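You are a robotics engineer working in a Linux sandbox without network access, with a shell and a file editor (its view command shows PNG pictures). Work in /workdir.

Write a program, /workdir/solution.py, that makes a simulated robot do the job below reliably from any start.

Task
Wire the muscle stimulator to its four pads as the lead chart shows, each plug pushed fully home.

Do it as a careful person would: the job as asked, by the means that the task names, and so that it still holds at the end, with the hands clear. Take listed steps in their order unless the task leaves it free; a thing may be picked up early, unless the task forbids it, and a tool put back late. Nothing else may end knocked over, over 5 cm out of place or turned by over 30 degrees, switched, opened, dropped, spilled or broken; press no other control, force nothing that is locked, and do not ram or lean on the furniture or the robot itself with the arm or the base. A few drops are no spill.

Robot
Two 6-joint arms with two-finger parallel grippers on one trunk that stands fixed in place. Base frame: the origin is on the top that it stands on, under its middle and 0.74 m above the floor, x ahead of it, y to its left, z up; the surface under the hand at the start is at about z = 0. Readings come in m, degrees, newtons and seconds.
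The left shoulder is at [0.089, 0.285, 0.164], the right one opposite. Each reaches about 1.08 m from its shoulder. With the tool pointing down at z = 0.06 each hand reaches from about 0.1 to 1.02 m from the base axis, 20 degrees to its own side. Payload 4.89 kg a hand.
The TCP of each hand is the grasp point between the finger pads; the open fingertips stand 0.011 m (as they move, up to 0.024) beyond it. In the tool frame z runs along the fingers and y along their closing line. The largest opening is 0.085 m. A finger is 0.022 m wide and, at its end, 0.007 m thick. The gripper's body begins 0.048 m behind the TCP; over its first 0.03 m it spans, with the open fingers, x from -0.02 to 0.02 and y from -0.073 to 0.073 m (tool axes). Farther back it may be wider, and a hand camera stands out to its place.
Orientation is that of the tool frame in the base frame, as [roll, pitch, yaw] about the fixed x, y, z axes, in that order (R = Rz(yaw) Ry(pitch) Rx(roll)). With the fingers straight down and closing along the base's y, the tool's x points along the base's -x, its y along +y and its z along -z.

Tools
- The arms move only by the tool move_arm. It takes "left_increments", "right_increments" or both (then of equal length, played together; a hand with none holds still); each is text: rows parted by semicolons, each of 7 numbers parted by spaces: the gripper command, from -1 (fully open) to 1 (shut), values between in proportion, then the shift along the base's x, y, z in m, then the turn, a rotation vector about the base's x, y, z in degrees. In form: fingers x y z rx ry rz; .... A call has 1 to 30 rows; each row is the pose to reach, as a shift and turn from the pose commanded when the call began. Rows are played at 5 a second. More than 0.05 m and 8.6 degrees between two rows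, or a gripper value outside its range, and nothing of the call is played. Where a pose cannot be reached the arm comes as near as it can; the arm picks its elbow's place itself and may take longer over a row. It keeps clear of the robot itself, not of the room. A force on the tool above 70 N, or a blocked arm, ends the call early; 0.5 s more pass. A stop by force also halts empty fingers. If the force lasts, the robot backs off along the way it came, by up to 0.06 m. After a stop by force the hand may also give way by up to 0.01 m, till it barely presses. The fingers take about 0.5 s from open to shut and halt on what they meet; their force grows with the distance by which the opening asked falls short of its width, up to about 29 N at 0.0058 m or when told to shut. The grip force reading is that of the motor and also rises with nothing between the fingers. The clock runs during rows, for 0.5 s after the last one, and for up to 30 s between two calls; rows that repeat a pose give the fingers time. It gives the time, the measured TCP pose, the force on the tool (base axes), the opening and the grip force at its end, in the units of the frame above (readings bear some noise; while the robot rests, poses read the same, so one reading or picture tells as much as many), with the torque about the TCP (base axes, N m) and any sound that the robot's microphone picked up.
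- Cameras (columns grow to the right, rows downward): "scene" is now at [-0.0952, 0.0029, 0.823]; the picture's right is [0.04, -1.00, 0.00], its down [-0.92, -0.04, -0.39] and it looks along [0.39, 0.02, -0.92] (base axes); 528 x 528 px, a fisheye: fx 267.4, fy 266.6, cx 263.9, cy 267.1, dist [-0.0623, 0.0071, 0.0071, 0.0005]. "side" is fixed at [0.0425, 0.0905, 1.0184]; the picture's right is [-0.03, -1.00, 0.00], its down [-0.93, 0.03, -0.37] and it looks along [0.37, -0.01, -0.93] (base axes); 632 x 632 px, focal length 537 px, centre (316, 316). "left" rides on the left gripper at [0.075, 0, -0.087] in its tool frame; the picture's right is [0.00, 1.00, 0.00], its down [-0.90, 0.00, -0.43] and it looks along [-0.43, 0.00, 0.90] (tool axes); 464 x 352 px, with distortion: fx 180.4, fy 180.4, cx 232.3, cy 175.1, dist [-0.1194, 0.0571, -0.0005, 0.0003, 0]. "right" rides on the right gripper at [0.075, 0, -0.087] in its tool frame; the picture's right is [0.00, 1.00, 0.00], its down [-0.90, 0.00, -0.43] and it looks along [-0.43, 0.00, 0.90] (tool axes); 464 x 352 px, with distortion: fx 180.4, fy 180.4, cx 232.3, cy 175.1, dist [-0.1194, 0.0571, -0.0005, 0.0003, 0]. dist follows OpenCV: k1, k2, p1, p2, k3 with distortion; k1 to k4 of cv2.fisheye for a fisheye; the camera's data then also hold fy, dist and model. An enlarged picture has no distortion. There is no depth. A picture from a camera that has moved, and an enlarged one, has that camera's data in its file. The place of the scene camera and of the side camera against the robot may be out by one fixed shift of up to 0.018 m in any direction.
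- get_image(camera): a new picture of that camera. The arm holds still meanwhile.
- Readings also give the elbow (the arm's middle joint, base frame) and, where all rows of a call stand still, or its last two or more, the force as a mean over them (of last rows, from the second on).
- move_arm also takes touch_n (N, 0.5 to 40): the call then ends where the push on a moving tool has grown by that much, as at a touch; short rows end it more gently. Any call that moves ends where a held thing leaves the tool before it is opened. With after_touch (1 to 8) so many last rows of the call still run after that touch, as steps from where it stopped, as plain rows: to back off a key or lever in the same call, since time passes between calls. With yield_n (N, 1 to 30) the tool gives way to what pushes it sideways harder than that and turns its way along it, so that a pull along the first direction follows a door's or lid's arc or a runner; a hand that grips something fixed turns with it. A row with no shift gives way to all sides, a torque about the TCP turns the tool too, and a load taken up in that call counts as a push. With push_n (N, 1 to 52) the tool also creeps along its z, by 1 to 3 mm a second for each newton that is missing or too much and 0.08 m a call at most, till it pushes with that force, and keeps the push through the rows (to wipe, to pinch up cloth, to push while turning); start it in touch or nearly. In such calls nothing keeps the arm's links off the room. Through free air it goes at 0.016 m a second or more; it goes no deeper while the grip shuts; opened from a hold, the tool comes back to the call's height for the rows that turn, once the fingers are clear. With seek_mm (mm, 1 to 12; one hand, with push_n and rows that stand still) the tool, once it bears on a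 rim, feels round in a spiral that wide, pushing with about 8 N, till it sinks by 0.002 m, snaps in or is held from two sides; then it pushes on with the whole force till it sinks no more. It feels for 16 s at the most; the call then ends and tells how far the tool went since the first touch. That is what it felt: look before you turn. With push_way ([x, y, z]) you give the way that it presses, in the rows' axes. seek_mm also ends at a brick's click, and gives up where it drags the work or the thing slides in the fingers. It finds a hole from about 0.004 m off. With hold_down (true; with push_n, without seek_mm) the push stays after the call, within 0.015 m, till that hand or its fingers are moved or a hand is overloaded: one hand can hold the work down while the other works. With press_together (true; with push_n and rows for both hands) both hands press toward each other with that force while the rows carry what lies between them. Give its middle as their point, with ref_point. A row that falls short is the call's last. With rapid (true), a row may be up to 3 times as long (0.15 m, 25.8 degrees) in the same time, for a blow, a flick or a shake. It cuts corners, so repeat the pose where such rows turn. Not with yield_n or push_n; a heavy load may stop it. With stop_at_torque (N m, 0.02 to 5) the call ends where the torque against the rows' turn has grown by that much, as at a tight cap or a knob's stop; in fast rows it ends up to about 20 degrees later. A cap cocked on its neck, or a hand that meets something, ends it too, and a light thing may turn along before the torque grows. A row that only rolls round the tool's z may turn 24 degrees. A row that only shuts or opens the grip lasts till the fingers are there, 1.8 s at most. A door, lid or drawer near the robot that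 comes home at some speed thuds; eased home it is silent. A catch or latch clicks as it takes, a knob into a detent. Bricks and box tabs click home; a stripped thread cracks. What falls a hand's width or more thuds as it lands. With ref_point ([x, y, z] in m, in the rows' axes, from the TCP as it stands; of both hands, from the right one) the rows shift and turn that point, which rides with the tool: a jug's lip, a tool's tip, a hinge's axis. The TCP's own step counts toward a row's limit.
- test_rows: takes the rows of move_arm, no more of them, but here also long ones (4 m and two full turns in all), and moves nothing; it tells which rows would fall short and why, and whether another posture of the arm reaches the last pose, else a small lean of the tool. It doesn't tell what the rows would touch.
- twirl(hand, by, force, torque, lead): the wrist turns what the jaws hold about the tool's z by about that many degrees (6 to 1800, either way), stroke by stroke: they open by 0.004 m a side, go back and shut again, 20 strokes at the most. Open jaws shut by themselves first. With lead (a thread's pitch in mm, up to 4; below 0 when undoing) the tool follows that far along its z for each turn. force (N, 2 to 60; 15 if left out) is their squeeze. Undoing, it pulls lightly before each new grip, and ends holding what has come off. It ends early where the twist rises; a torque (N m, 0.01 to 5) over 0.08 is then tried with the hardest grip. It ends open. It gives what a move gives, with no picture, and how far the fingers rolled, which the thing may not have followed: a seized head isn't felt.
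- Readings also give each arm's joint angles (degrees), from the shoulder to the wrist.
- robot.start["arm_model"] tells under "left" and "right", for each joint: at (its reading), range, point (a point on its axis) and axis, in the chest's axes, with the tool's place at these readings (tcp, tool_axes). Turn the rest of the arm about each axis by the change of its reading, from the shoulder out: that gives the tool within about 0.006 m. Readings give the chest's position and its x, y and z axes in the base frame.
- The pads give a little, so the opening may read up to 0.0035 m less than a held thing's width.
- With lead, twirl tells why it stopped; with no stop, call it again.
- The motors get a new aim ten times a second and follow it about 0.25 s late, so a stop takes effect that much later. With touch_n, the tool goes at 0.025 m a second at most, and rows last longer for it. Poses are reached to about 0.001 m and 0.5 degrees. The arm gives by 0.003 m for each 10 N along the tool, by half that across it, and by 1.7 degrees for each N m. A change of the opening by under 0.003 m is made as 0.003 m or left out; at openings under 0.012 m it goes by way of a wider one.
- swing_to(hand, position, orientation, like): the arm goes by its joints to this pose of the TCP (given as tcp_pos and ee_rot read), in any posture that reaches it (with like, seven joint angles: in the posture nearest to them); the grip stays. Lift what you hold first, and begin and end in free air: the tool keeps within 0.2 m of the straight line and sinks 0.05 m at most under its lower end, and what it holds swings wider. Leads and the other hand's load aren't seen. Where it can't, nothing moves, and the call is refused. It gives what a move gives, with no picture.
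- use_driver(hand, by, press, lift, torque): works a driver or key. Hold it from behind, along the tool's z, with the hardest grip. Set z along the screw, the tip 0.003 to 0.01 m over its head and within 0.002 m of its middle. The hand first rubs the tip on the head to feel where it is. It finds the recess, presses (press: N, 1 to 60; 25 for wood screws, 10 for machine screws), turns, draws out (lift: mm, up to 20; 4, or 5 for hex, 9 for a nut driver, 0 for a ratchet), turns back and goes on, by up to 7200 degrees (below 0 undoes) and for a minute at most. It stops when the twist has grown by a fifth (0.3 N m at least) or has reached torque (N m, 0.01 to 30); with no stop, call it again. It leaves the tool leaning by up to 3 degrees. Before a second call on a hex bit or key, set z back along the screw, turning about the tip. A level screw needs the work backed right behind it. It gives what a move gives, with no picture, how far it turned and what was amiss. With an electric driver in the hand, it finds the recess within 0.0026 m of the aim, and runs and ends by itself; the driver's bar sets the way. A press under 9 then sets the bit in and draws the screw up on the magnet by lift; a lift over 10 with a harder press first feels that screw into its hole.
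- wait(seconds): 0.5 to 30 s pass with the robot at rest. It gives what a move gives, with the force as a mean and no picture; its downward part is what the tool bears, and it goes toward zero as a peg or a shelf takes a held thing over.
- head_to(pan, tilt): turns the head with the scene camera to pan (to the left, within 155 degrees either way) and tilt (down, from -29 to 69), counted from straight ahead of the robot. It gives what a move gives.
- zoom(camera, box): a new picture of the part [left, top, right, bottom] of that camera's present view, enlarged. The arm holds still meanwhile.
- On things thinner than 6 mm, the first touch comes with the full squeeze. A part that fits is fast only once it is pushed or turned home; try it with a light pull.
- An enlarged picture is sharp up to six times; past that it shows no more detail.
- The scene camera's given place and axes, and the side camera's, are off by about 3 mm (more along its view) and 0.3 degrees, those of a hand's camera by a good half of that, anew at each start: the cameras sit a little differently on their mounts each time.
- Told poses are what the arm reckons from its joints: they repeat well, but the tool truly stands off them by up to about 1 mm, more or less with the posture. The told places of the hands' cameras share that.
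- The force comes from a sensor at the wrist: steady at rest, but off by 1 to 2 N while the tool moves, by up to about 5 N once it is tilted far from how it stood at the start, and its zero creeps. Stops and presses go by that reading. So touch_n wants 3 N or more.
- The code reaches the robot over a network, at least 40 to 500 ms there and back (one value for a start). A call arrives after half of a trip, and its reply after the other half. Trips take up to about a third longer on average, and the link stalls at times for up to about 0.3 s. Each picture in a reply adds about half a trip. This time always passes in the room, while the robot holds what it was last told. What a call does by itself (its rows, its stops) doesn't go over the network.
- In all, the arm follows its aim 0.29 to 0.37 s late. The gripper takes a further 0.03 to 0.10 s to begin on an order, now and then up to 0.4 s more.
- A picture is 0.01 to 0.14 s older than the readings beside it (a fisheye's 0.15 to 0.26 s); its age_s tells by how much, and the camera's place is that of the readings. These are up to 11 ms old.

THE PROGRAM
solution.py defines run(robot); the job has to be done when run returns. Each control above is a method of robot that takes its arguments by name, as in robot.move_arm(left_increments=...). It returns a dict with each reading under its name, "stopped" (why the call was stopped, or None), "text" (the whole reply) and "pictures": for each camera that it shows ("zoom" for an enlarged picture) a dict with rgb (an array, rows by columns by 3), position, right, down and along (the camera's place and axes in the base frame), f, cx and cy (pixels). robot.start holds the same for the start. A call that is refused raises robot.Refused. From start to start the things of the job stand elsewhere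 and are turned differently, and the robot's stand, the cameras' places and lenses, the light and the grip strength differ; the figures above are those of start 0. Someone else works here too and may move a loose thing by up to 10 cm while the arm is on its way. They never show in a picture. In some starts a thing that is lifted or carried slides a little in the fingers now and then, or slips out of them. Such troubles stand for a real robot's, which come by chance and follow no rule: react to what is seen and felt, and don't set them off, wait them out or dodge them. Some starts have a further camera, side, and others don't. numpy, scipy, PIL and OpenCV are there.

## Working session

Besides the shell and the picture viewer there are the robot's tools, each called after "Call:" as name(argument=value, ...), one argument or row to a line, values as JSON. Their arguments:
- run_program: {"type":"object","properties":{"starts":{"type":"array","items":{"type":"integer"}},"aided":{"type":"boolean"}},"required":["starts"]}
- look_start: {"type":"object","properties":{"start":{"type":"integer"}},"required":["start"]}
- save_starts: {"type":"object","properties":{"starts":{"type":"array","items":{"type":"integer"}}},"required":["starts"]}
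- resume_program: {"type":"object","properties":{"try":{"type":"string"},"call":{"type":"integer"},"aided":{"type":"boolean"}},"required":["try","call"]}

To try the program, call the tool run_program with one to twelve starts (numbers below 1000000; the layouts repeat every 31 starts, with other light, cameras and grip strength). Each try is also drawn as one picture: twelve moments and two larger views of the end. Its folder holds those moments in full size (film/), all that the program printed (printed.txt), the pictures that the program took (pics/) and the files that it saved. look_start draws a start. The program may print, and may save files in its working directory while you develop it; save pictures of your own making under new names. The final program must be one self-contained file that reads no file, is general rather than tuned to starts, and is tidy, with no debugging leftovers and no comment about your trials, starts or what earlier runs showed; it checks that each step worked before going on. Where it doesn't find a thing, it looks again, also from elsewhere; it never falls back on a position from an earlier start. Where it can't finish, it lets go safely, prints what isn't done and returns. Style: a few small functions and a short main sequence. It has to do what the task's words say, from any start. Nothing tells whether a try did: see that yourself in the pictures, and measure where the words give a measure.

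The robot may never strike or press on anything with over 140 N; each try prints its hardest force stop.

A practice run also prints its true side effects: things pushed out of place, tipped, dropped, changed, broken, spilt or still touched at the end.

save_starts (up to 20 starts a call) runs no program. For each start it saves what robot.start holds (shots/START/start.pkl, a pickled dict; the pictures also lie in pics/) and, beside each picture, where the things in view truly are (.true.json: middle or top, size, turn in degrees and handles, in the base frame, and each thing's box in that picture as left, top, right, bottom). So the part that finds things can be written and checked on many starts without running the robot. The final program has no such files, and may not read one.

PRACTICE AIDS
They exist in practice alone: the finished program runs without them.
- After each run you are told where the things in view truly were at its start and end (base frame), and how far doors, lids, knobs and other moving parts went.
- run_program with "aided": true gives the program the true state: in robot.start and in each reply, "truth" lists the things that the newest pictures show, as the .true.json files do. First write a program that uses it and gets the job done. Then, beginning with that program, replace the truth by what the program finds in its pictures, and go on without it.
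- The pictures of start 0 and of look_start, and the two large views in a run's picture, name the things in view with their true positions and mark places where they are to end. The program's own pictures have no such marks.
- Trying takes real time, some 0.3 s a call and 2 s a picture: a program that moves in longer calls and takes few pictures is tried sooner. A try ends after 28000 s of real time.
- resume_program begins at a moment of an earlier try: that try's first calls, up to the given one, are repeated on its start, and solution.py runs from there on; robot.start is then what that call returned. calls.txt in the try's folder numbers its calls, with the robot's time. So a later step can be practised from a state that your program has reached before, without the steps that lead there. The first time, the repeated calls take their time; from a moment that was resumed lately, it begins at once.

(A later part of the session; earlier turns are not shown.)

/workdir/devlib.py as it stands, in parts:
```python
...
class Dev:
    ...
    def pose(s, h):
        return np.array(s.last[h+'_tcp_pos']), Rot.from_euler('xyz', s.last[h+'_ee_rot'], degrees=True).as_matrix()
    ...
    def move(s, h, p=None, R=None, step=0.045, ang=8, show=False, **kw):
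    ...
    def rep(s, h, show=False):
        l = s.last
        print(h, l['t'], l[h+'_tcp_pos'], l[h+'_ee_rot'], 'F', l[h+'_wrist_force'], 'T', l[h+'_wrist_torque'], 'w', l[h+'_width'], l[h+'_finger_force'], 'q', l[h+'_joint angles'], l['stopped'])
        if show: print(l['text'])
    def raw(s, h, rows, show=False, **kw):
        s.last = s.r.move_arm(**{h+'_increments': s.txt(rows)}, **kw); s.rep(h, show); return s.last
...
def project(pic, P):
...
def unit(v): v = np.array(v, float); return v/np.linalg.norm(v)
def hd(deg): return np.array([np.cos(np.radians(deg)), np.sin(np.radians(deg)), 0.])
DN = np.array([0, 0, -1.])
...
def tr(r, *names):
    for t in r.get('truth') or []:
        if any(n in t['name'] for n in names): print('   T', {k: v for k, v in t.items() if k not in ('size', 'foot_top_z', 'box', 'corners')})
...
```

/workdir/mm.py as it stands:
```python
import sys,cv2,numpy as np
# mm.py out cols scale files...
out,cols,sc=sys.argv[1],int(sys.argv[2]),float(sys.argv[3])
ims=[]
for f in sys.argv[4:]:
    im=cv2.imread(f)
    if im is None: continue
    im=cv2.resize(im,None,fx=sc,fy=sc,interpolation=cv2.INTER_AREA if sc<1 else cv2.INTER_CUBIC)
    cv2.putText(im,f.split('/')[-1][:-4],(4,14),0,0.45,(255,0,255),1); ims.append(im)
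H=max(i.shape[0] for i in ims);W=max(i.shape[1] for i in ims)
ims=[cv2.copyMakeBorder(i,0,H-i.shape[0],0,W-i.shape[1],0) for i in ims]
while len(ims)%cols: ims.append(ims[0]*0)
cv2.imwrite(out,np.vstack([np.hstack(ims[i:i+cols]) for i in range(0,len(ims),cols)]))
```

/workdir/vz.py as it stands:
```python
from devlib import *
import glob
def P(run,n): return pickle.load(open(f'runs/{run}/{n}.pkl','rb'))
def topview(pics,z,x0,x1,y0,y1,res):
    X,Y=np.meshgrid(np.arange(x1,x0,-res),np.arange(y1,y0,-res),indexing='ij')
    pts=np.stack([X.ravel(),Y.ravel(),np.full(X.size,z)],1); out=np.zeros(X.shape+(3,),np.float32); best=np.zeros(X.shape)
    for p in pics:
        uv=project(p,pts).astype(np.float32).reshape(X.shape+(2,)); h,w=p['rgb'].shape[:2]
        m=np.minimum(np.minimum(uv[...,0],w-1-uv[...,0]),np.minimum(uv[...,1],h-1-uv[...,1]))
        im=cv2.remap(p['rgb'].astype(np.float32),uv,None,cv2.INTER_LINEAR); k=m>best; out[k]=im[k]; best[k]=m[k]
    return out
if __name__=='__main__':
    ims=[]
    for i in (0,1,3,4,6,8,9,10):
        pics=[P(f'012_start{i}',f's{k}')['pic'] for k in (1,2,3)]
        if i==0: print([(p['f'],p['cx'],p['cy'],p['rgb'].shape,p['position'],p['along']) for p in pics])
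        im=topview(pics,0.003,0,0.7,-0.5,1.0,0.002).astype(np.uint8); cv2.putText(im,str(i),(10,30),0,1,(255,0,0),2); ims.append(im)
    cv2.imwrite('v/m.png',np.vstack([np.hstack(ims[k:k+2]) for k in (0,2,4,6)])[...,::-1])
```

View /workdir/v/m.png

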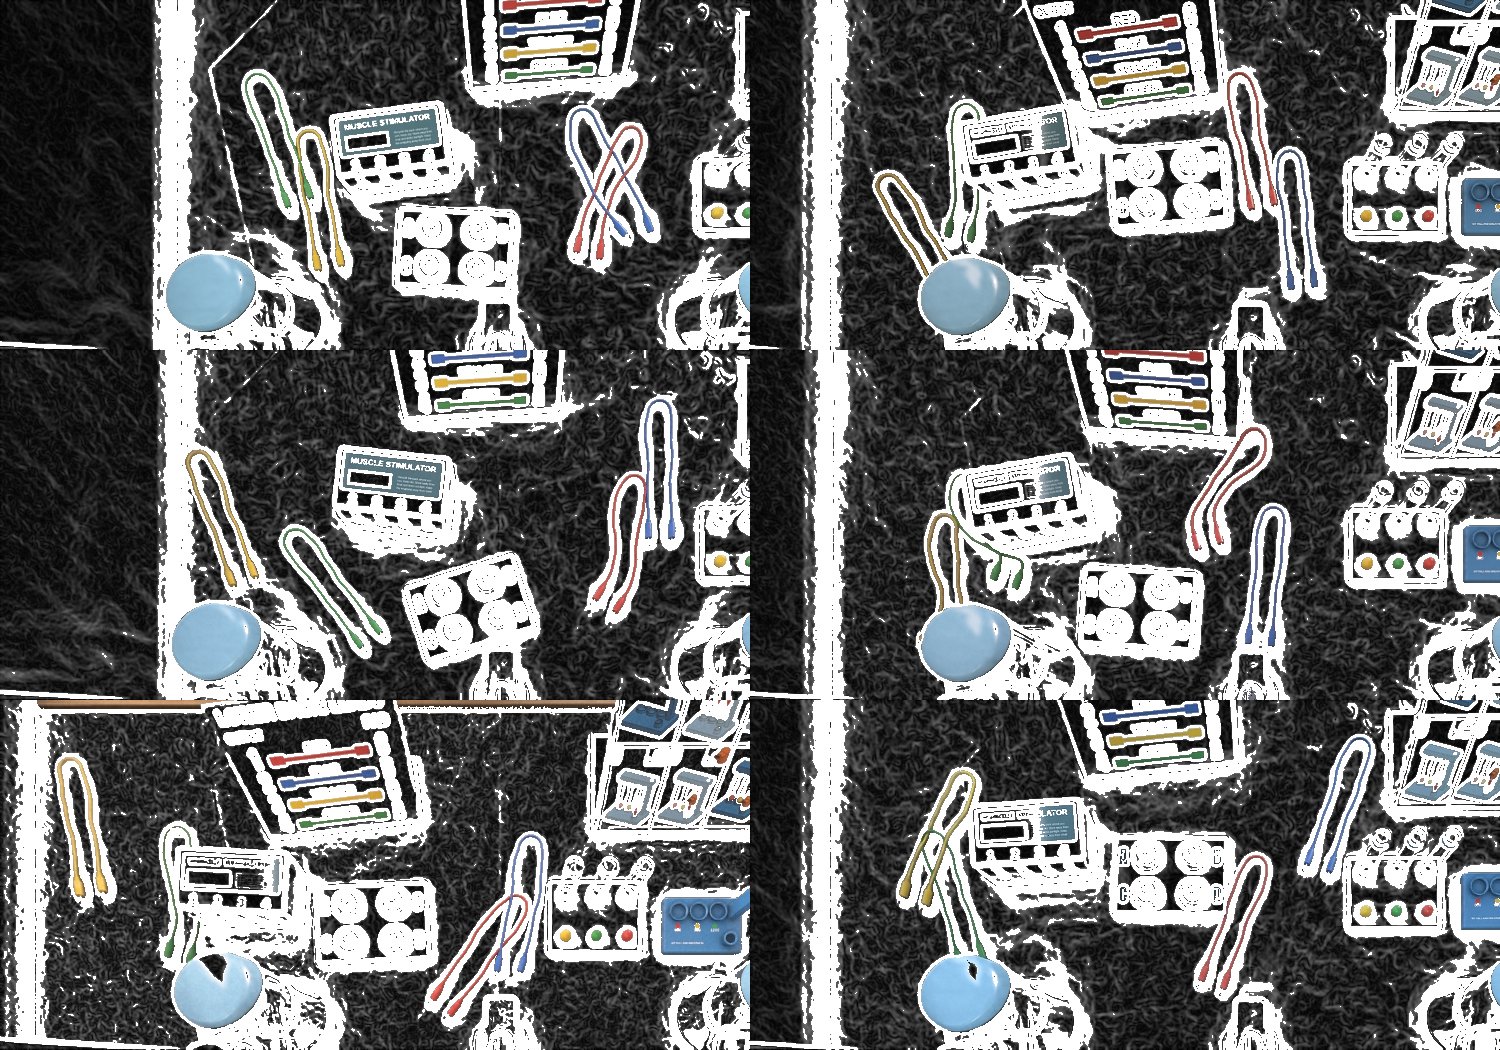

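```bash
cd /workdir; ls runs/003_start0/*.pkl runs/004_start0/*.pkl runs/00[5-9]_start0/*.pkl | tr '\n' ' ' | sed 's/runs\///g'; cat > rect.py <<'E'
from vz import *
def rect(p,o,ex,ey,w,h,res):
    U,V=np.meshgrid(np.arange(-w/2,w/2+1e-9,res),np.arange(-h/2,h/2+1e-9,res))
    uv=project(p,np.array(o)+U.reshape(-1,1)*ex+V.reshape(-1,1)*ey).astype(np.float32).reshape(U.shape+(2,))
    return cv2.remap(p['rgb'],uv,None,cv2.INTER_CUBIC)
def grid(im,res,step=0.01):
    im=im.copy(); h,w=im.shape[:2]
    for k in range(-15,16):
        x=int(round((w-1)/2+k*step/res)); y=int(round((h-1)/2+k*step/res)); l=12 if k%5==0 else 6
        cv2.line(im,(x,0),(x,l),(255,0,0),1); cv2.line(im,(0,y),(l,y),(255,0,0),1)
    return im
if __name__=='__main__':
    n=hd(8); t=np.array([n[1],-n[0],0]); c=np.array([.37,.195,0])
    for nm in ('a1','a2','a3','a4','a5','a6'):
        try: p=P('003_start0',nm)['pic']; print(nm,p['position'],p['along'],p['f'])
        except Exception as e: print(e)
    p=P('003_start0','a2')['pic']
    a=grid(rect(p,c+[0,0,0.074],t,-n,0.24,0.14,0.0004),0.0004); b=grid(rect(p,c-0.055*n+[0,0,0.037],t,DN,0.24,0.09,0.0004),0.0004)
    p=P('003_start0','a5')['pic']; n=hd(-3); t=np.array([n[1],-n[0],0])
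    d=grid(rect(p,[0.195,0.085,0.008],t,-n,0.26,0.228,0.0004),0.0004)
    L=np.vstack([a,b]); H=min(len(L),len(d)); cv2.imwrite('v/m.png',np.hstack([L[:H],d[:H]])[...,::-1])
E
python rect.py
```

```text
003_start0/a1.pkl 003_start0/a2.pkl 003_start0/a3.pkl 003_start0/a4.pkl 003_start0/a5.pkl 003_start0/a6.pkl 003_start0/a7.pkl 003_start0/a8.pkl 003_start0/a9.pkl 004_start0/b0.pkl 004_start0/b1.pkl 004_start0/b2.pkl 004_start0/b3.pkl 004_start0/b4.pkl 004_start0/b5.pkl 004_start0/b6.pkl 004_start0/b7.pkl 005_start0/c0.pkl 005_start0/c1.pkl 005_start0/c2.pkl 005_start0/c3.pkl 005_start0/c4.pkl 005_start0/c5.pkl 005_start0/c6.pkl 006_start0/c0.pkl 006_start0/c1.pkl 006_start0/c2.pkl 006_start0/c3.pkl 006_start0/c4.pkl 006_start0/c5.pkl 006_start0/c6.pkl 007_start0/probe.pkl 008_start0/c1.pkl 008_start0/c2.pkl 008_start0/c3.pkl 008_start0/c4.pkl 008_start0/c5.pkl 008_start0/c6.pkl a1 [0.1704 0.1892 0.187 ] [ 0.7113  0.0017 -0.7029] 180.4
a2 [0.1705 0.1891 0.187 ] [ 0.7112  0.002  -0.703 ] 400.3
a3 [0.1705 0.1891 0.187 ] [ 0.7112  0.0019 -0.7029] 904.5
a4 [0.1453 0.05   0.1881] [ 0.4288  0.     -0.9034] 180.4
a5 [0.1454 0.0501 0.1881] [ 0.429  -0.0003 -0.9033] 381.9
a6 [ 0.1651 -0.1793  0.188 ] [ 0.4287  0.0004 -0.9034] 180.4
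```

View /workdir/v/m.png

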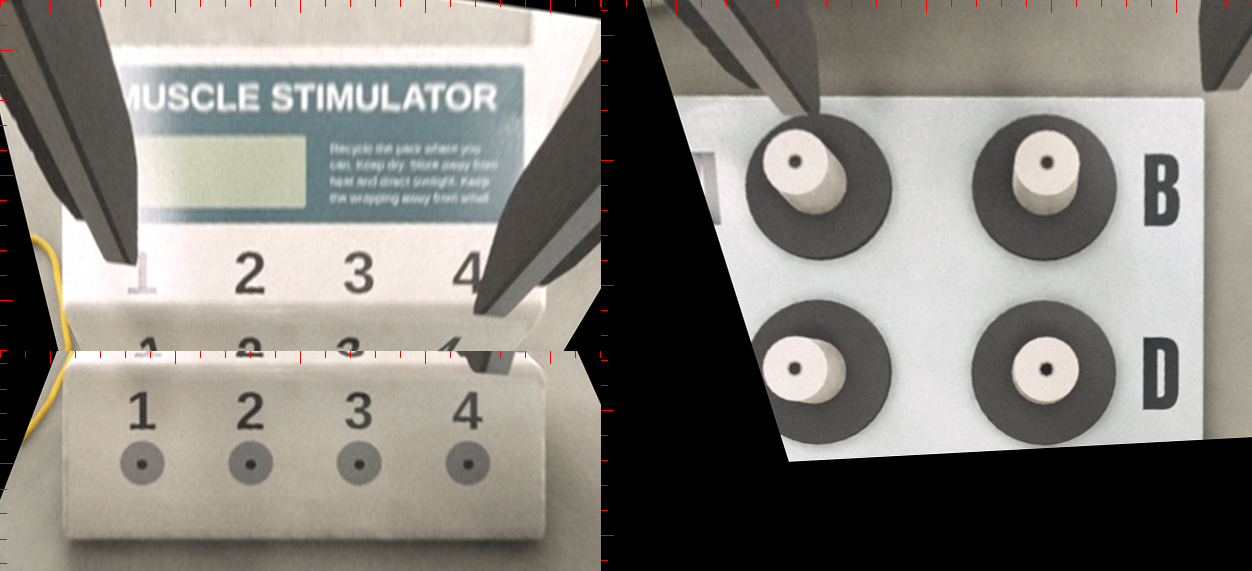

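```bash
cd /workdir; python mm.py v/m.png 4 0.85 runs/003_start0/a7.png runs/004_start0/b{1,2,3,5}.png runs/008_start0/c{1,2,4}.png
```

```text
(no output)
```

View /workdir/v/m.png

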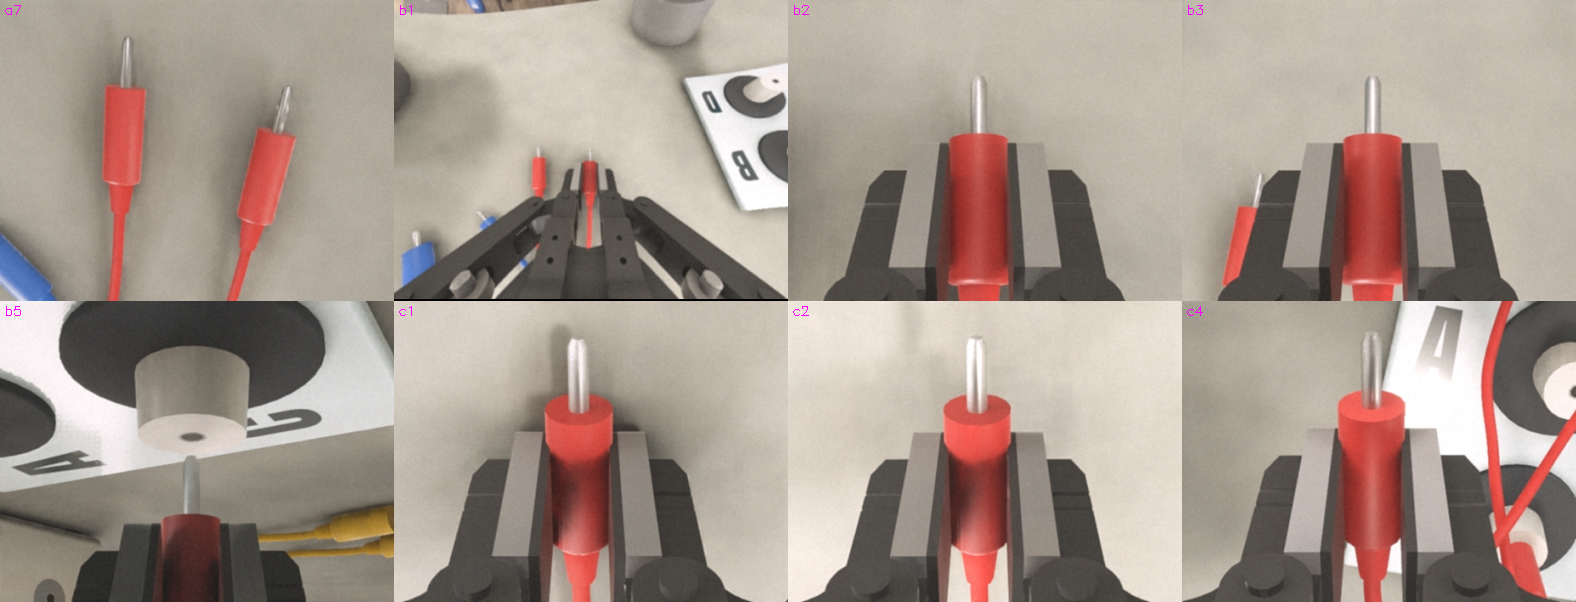

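```bash
cd /workdir; cut -c1-110 runs/004_start0/calls.txt | head -40; cut -c1-100 runs/004_start0/printed.txt | sed -n 8,22p; echo; cut -c1-110 runs/010_start0/calls.txt | head -12; cut -c1-120 runs/010_start0/printed.txt | head -8
```

```text
1 2.9 s move_arm
2 3.2 s get_image
3 4.8 s move_arm
4 6.3 s move_arm
5 7.5 s move_arm
6 8.9 s move_arm
7 9.2 s get_image
8 9.8 s zoom
9 11.5 s move_arm
10 11.8 s zoom
11 15.8 s move_arm
12 17.1 s move_arm
13 17.5 s get_image
14 18.0 s zoom
15 18.6 s get_image
16 19.1 s zoom
17 19.6 s get_image
18 20.9 s move_arm
19 22.1 s move_arm
20 23.3 s move_arm
21 24.4 s move_arm
22 25.6 s move_arm
23 26.7 s move_arm
24 27.9 s move_arm
25 29.0 s move_arm
26 30.2 s move_arm
27 31.4 s move_arm
28 31.7 s zoom
29 32.3 s get_image
right 11.5 [0.2177, -0.1585, 0.146] [-179.8, -45.0, 167.8] F [-0.2, 1.5, -0.7] T [-0.11, -0.01, 0.14
right 15.8 [0.1501, 0.1131, 0.1485] [179.9, 45.0, -119.9] F [0.6, 0.0, 0.1] T [-0.05, 0.01, 0.03] w 
right 17.1 [0.1505, 0.1131, 0.0736] [179.9, 45.0, -120.0] F [0.4, 0.2, 0.1] T [-0.08, -0.01, 0.02] w
   T {'name': 'red lead', 'centre': [0.243, 0.023, 0.043], 'top_z': 0.112}
   T {'name': 'red plug', 'centre': [0.161, 0.131, 0.059], 'yaw': -17.0, 'tilt': 1}
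   T {'name': 'pad board', 'centre': [0.195, 0.085, 0.014], 'yaw': -93.0, 'tilt': 0}
right 20.9 [0.1507, 0.1143, 0.0701] [179.9, 45.0, -120.5] F [0.4, -0.1, 0.2] T [-0.06, -0.01, 0.03] 
right 22.1 [0.1508, 0.1131, 0.0679] [-179.5, 45.3, -119.6] F [0.5, 0.7, 0.0] T [-0.13, 0.01, 0.0] w 
right 23.3 [0.1503, 0.1145, 0.0671] [-180.0, 45.0, -120.0] F [2.2, 1.0, 4.6] T [0.06, -0.08, 0.03] w
right 24.4 [0.1501, 0.1137, 0.0642] [-179.9, 45.0, -120.1] F [2.7, 0.8, 5.2] T [0.03, -0.12, -0.02] 
right 25.6 [0.15, 0.113, 0.0613] [179.8, 44.9, -120.1] F [0.8, 1.9, 4.4] T [0.05, -0.02, 0.04] w 0.0
right 26.7 [0.1499, 0.113, 0.0611] [179.9, 45.0, -120.1] F [0.7, 0.0, 7.9] T [0.09, -0.07, 0.03] w 0
right 27.9 [0.1505, 0.1137, 0.059] [179.9, 45.1, -120.1] F [-0.5, -1.9, 10.6] T [0.1, -0.06, 0.04] w
right 29.0 [0.1503, 0.1135, 0.056] [179.9, 45.3, -120.1] F [0.7, 0.8, 8.8] T [0.03, -0.08, 0.01] w 0
right 30.2 [0.1505, 0.1138, 0.0543] [-179.7, 45.3, -119.4] F [0.8, -0.6, 12.8] T [0.14, -0.12, 0.02]

1 2.9 s move_arm
2 3.2 s get_image
3 4.8 s move_arm
4 6.3 s move_arm
5 7.5 s move_arm
6 8.9 s move_arm
7 9.2 s get_image
8 9.8 s zoom
9 11.5 s move_arm
10 11.8 s zoom
11 15.8 s move_arm
12 17.1 s move_arm
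   STIM [0.37, 0.195, 0.037] -82.0 [(-0.0087, 90, 98.0)]
right 101.7 [0.2576, 0.2458, 0.0545] [-179.9, -0.1, 7.9] F [0.4, 0.7, -0.1] T [-0.09, 0.05, 0.01] w 0.0118 29.3 q [62.3,
right 103.3 [0.2829, 0.1161, 0.0551] [179.9, 0.0, 7.9] F [-0.1, 0.6, 0.3] T [-0.07, 0.02, 0.01] w 0.0118 28.5 q [54.1, 2
right 104.5 [0.2927, 0.118, 0.0546] [179.8, 0.0, 7.8] F [-0.2, 0.3, -0.1] T [-0.06, -0.02, 0.0] w 0.0118 28.9 q [53.5, 2
right 105.6 [0.2917, 0.1179, 0.0544] [-179.7, 0.0, 8.3] F [0.1, 0.5, -0.2] T [-0.07, 0.03, 0.0] w 0.0118 28.7 q [53.4, 2
right 109.6 [0.3012, 0.1182, 0.0548] [-179.9, 0.4, 8.3] F [-6.1, -0.4, 1.1] T [-0.05, 0.08, 0.02] w 0.0118 28.9 q [52.5,
right 111.8 [0.3026, 0.1182, 0.0547] [-179.9, 0.6, 8.3] F [-10.4, -0.9, 2.5] T [-0.02, 0.13, 0.03] w 0.0118 29.2 q [52.4
  F 10 travel 0.0088 [-8.36, -0.59, 1.94] []
```

```bash
cd /workdir; sed -i 's/^        print(h, l\[/        if show: print(h, l[/' devlib.py; cat > t3.py <<'E'
def run(robot):
    d = Dev(robot); h = 'right'
    p, R = d.pose(h); b = unit([R[0, 2], R[1, 2], 0]); l = np.cross([0, 0, 1], b)
    p0 = p + [0, 0.0006, 0]
    def tryit(off, mode):
        d.move(h, p0+off+[0, 0, 0.004], R); d.move(h, p0+off-[0, 0, 0.001], R)
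        s = d.pose(h)[0]; t0 = d.last['t']
        if mode == 'plain': d.move(h, s-[0, 0, 0.009], R, touch_n=9)
        elif mode == 'yield': d.raw(h, [[1, 0, 0, 0, 0, 0, 0]]*10, push_n=7, push_way=[0, 0, -1], yield_n=1)
        else:
            d.raw(h, [[1, 0, 0, 0, 0, 0, 0]]*10, push_n=8, push_way=[0, 0, -1], seek_mm=5)
        e = d.pose(h)[0]
        print(mode, 'from', np.round([(s-p0)@b*1e3, (s-p0)@l*1e3], 1), 'to', np.round([(e-p0)@b*1e3, (e-p0)@l*1e3, (e-p0)[2]*1e3], 1), 'F', d.last['right_wrist_force'], 'dt', round(d.last['t']-t0, 1), d.last['stopped'], d.last['text'].split('\n')[0][:150] if mode == 'seek' else '')
        d.move(h, e+[0, 0, 0.012], R)
    for o in (-3, -2, -1, 0, 1, 2, 3): tryit(l*o*1e-3, 'plain')
    for o in (-3, -2, -1, 1, 2, 3): tryit(b*o*1e-3, 'plain')
    for o in (-3, -2, 2, 3): tryit(l*o*1e-3, 'yield')
    for o in (l*3.5e-3, b*3.5e-3, -b*3.5e-3): tryit(o, 'seek')
    print(d.last['text'])
    d.move(h, p0+[0, 0, 0.004], R); tr(robot.get_image(camera='right'), 'red plug', 'board')
E
cat devlib.py t3.py > solution.py
```

```text
(no output)
```

Call:
resume_program(
  try="004_start0",
  call=12,
  aided=true,
)

```text
start 0: the program ran to its end; ended at 160 s after 82 calls; force stops 0; side effects: stim red lead a is still touched; picture: runs/013_start0/film.png
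truly, at the start (base frame, m): red lead middle [0.336, -0.224, 0.004]; red plug middle [0.204, -0.156, 0.006], turned -102.0 degrees; red plug middle [0.191, -0.2, 0.006], turned -96.0 degrees; blue lead middle [0.369, -0.201, 0.003]; blue plug middle [0.235, -0.242, 0.006], turned -51.0 degrees; blue plug middle [0.243, -0.296, 0.006], turned -70.0 degrees; yellow lead middle [0.317, 0.358, 0.002]; yellow plug middle [0.168, 0.355, 0.006], turned -79.0 degrees; yellow plug middle [0.177, 0.309, 0.006], turned -79.0 degrees; green lead middle [0.437, 0.442, 0.003]; green plug middle [0.29, 0.415, 0.006], turned -70.0 degrees; green plug middle [0.307, 0.37, 0.006], turned -73.0 degrees; lead chart middle [0.585, -0.091, 0.089], turned -85.0 degrees; muscle stimulator middle [0.37, 0.195, 0.037], turned -82.0 degrees; leaflet middle [0.881, -0.23, 0.133], turned 90.0 degrees
truly, at the end (base frame, m): red lead middle [0.25, 0.03, 0.033]; red plug middle [0.161, 0.131, 0.068], turned -23.0 degrees; red plug middle [0.184, -0.183, 0.006], turned -14.0 degrees; blue lead middle [0.368, -0.201, 0.002]; blue plug middle [0.233, -0.24, 0.006], turned -46.0 degrees; blue plug middle [0.244, -0.296, 0.006], turned -67.0 degrees; yellow lead middle [0.317, 0.358, 0.002]; yellow plug middle [0.168, 0.355, 0.006], turned -79.0 degrees; yellow plug middle [0.177, 0.309, 0.006], turned -79.0 degrees; green lead middle [0.437, 0.442, 0.003]; green plug middle [0.29, 0.415, 0.006], turned -70.0 degrees; green plug middle [0.307, 0.37, 0.006], turned -73.0 degrees; pad board middle [0.197, 0.086, 0.014], turned -94.0 degrees; muscle stimulator middle [0.37, 0.195, 0.037], turned -82.0 degrees
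the row's line, as far along as the tool got 
plain from [-0.7  0.3] to [-0.6  0.  -9. ] F [0.9, -0.6, 3.5] dt 1.4 None 
plain from [1.3 0.4] to [ 1.7  0.1 -5.6] F [0.6, 0.3, -0.3] dt 1.6 stopped in row 1 (right hand): the force on the tool changed by as much as was asked; the commanded pose now lies on the row's line, as far along as the tool got 
plain from [1.5 0.5] to [ 1.7  0.6 -6.1] F [1.0, 0.3, 0.6] dt 1.7 stopped in row 1 (right hand): the force on the tool changed by as much as was asked; the commanded pose now lies on the row's line, as far along as the tool got 
plain from [3.2 0.3] to [ 3.4 -0.  -5.7] F [0.6, -1.6, 8.7] dt 1.3 None 
yield from [-0.4 -3.8] to [-1.2 -3.6 -6.1] F [0.4, -0.6, 7.5] dt 3.0 None 
yield from [-0.9 -2.3] to [-0.6 -3.  -5.9] F [0.7, -0.5, 4.9] dt 3.0 None 
yield from [-0.2  2.1] to [-0.2  2.3 -6.1] F [0.6, -0.6, 7.2] dt 3.0 None 
yield from [0.3 3.1] to [ 0.1  3.1 -5.8] F [0.5, -0.6, 6.6] dt 3.0 None 
seek from [-0.7  3.9] to [  4.6   4.9 -10.8] F [-2.8, 1.1, 6.4] dt 18.0 None t: 128.6
seek from [ 3.3 -0.2] to [ -0.3   0.2 -16.9] F [0.8, 0.2, -0.1] dt 10.9 stopped in row 10 (right hand): it sank and bears again, or is held from two sides; the commanded pose is now the measured one t: 143.0
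seek from [-3.1  0.6] to [-12.8  -0.1 -30.5] F [0.1, -0.3, 0.4] dt 10.5 stopped in row 10 (right hand): it sank and bears again, or is held from two sides; the commanded pose is now the measured one t: 157.2
t: 158.4
left_tcp_pos: [0.4823, 0.3733, 0.3081]
left_ee_rot: [-179.9, 0.0, -179.9]
left_wrist_force: [0.0, -0.2, -0.1]
left_wrist_torque: [0.03, 0.01, 0.0]
left_width: 0.0851
left_finger_force: 0.2
left_joint angles: [-12.1, -11.9, 0.0, 106.3, 94.4, 89.9, -12.1]
left_elbow: [-0.024, 0.395, 0.58]
right_tcp_pos: [0.1446, 0.1032, 0.0556]
right_ee_rot: [180.0, 45.0, -119.7]
right_wrist_force: [1.0, 0.3, -0.4]
right_wrist_torque: [-0.04, 0.03, 0.04]
right_width: 0.0118
right_finger_force: 28.7
right_joint angles: [69.1, 27.8, 0.0, 140.3, 212.8, 96.3, 6.3]
right_elbow: [0.124, -0.2321, 0.5401]
right joints allow a turn about the tool's z of: [160.0, -180.0]
chest position: [0.0, -0.0001, 0.1641]
chest axes: [[1.0, 0.0, 0.0], [0.0, 1.0, 0.0], [0.0, 0.0, 1.0]]
head pan, tilt: [2.6, 67.2]
   T {'name': 'red plug', 'centre': [0.161, 0.131, 0.068], 'yaw': -23.0, 'tilt': 36}
   T {'name': 'red plug', 'centre': [0.184, -0.183, 0.006], 'yaw': -14.0, 'tilt': 90}
   T {'name': 'pad board', 'centre': [0.197, 0.086, 0.014], 'yaw': -94.0, 'tilt': 0}
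```

```bash
cd /workdir; head -13 runs/013_start0/printed.txt | cut -c1-90
```

```text
plain from [-0.2 -2.9] to [ 0.1 -2.7 -5.4] F [0.0, 0.0, 0.3] dt 1.6 stopped in row 1 (righ
plain from [-0.3 -2.3] to [-0.5 -1.8 -5.8] F [0.3, 0.2, -0.1] dt 1.7 stopped in row 1 (rig
plain from [-0.1 -0.5] to [ 0.2 -0.4 -8.7] F [0.3, 1.6, 3.3] dt 1.3 None 
plain from [-0.7  0.3] to [ 0.1 -0.3 -8.7] F [1.5, 0.5, 2.9] dt 1.3 None 
plain from [-0.2  1. ] to [ 0.1  0.3 -9.1] F [3.6, -0.5, 4.6] dt 1.3 None 
plain from [-0.9  2.1] to [-0.6  2.  -5.6] F [0.6, 0.5, 0.3] dt 1.6 stopped in row 1 (righ
plain from [0.3 2.3] to [ 0.3  2.3 -5.5] F [0.6, 0.5, 0.8] dt 1.7 stopped in row 1 (right 
plain from [-3.4  0. ] to [-3.4 -0.1 -5.4] F [0.6, 0.1, 0.6] dt 1.6 stopped in row 1 (righ
plain from [-1.8 -0.5] to [-1.5 -0.  -6.2] F [0.4, 0.4, 0.1] dt 1.6 stopped in row 1 (righ
plain from [-0.7  0.3] to [-0.6  0.  -9. ] F [0.9, -0.6, 3.5] dt 1.4 None 
plain from [1.3 0.4] to [ 1.7  0.1 -5.6] F [0.6, 0.3, -0.3] dt 1.6 stopped in row 1 (right
plain from [1.5 0.5] to [ 1.7  0.6 -6.1] F [1.0, 0.3, 0.6] dt 1.7 stopped in row 1 (right 
plain from [3.2 0.3] to [ 3.4 -0.  -5.7] F [0.6, -1.6, 8.7] dt 1.3 None 
```

```bash
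cd /workdir; cat > t3.py <<'E'
def run(robot):
    d = Dev(robot); h = 'right'
    d.raw(h, [[1, 0, 0, 0.04, 0, 0, 0]])
    c = np.zeros(3); P = []; rng = np.random.default_rng(0)
    def step(v, n=1, hold=0, **kw):
        nonlocal c
        v = np.array(v); c = c+v
        d.raw(h, [[1, *(v*k/n), 0, 0, 0] for k in range(1, n+1)]+[[1, *v, 0, 0, 0]]*hold, **kw)
        p, R = d.pose(h); tip = p+R@[0.0137, 0, 0.0426]
        return np.r_[p-c, tip-c]*1e3
    out = {}
    for k in range(6):
        o = np.r_[rng.normal(size=2)*0.003, 0]
        for name, a, kw in (('side', (o,), {}), ('down20', ([0, 0, -0.02],), {}), ('wait', ([0, 0, 0], 3), {}), ('down5', ([0, 0, -0.005],), {}), ('fix1', ([0.001*(-1)**k, 0, 0],), {}), ('down3t', ([0, 0, -0.003],), dict(touch_n=5)), ('down3t2', ([0, 0, -0.003],), dict(touch_n=5)), ('slow6', ([0, 0, -0.006], 6), {}), ('up', ([0, 0, 0.037]-o,), {})):
            out.setdefault(name, []).append(step(*a, **kw))
    m = np.mean([v for x in out.values() for v in x], 0)
    for n, v in out.items():
        v = np.array(v)-m; print(n, 'tip', np.round(v[:, 3:].T, 1).tolist())
E
cat devlib.py t3.py > solution.py
```

```text
(no output)
```

Call:
resume_program(
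  try="004_start0",
  call=12,
)

```text
start 0: the program ran to its end; ended at 90 s after 55 calls; force stops 0; side effects: stim red lead a is still touched; picture: runs/014_start0/film.png
truly, at the start (base frame, m): red lead middle [0.336, -0.224, 0.004]; red plug middle [0.204, -0.156, 0.006], turned -102.0 degrees; red plug middle [0.191, -0.2, 0.006], turned -96.0 degrees; blue lead middle [0.369, -0.201, 0.003]; blue plug middle [0.235, -0.242, 0.006], turned -51.0 degrees; blue plug middle [0.243, -0.296, 0.006], turned -70.0 degrees; yellow lead middle [0.317, 0.358, 0.002]; yellow plug middle [0.168, 0.355, 0.006], turned -79.0 degrees; yellow plug middle [0.177, 0.309, 0.006], turned -79.0 degrees; green lead middle [0.437, 0.442, 0.003]; green plug middle [0.29, 0.415, 0.006], turned -70.0 degrees; green plug middle [0.307, 0.37, 0.006], turned -73.0 degrees; lead chart middle [0.585, -0.091, 0.089], turned -85.0 degrees; muscle stimulator middle [0.37, 0.195, 0.037], turned -82.0 degrees; leaflet middle [0.881, -0.23, 0.133], turned 90.0 degrees
truly, at the end (base frame, m): red lead middle [0.24, 0.025, 0.053]; red plug middle [0.161, 0.131, 0.099], turned -18.0 degrees; blue lead middle [0.368, -0.201, 0.002]; blue plug middle [0.244, -0.296, 0.006], turned -67.0 degrees; yellow lead middle [0.317, 0.358, 0.002]; yellow plug middle [0.168, 0.355, 0.006], turned -79.0 degrees; yellow plug middle [0.177, 0.309, 0.006], turned -79.0 degrees; green lead middle [0.437, 0.442, 0.003]; green plug middle [0.29, 0.415, 0.006], turned -70.0 degrees; green plug middle [0.307, 0.37, 0.006], turned -73.0 degrees; pad board middle [0.195, 0.085, 0.014], turned -93.0 degrees; muscle stimulator middle [0.37, 0.195, 0.037], turned -82.0 degrees
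side tip [[-0.2, 0.2, 0.3, 0.3, -0.0, -0.1], [0.4, -0.0, 0.1, -0.3, 0.5, 0.4], [-0.4, -0.5, 0.0, -0.4, -0.1, -0.1]]
down20 tip [[-0.2, 0.2, 0.2, 0.0, -0.0, -0.2], [0.2, -0.0, -0.1, -0.4, -0.3, 0.3], [0.0, -0.1, -0.4, 0.3, 0.1, -0.2]]
wait tip [[-0.2, 0.2, 0.3, 0.1, -0.0, -0.2], [0.2, -0.0, -0.1, -0.4, -0.4, -0.1], [0.1, 0.0, -0.3, 0.4, 0.0, 0.1]]
down5 tip [[-0.2, 0.2, 0.2, 0.1, 0.2, -0.1], [0.4, -0.2, 0.0, -0.6, -0.4, 0.0], [0.2, 0.0, 0.0, 0.0, 0.2, -0.5]]
fix1 tip [[-0.1, 0.2, 0.1, 0.0, 0.1, -0.2], [0.5, -0.3, 0.1, 0.6, -0.2, -0.2], [-0.2, 0.2, 0.2, -0.2, 0.3, -0.2]]
down3t tip [[-0.2, 0.0, 0.2, 0.1, 0.2, -0.4], [0.2, -0.3, -0.1, 0.5, -0.4, -0.2], [-0.2, 0.1, -0.3, -0.7, 0.3, 0.1]]
down3t2 tip [[-0.5, 0.0, 0.0, 0.0, 0.2, -0.1], [0.2, -0.4, 0.0, 0.6, -0.2, -0.1], [-0.2, 0.0, -0.8, 0.4, -0.2, 0.3]]
slow6 tip [[-0.3, 0.0, 0.1, -0.1, 0.2, -0.2], [0.4, -0.4, -0.1, 0.5, -0.2, -0.1], [0.5, 0.5, 0.2, 0.1, 0.4, -0.1]]
up tip [[0.0, 0.0, -0.7, -0.1, 0.0, -0.1], [-0.1, 0.2, -0.3, 0.2, -0.4, 0.3], [0.2, 0.5, -0.2, -0.5, 0.1, -0.1]]
```

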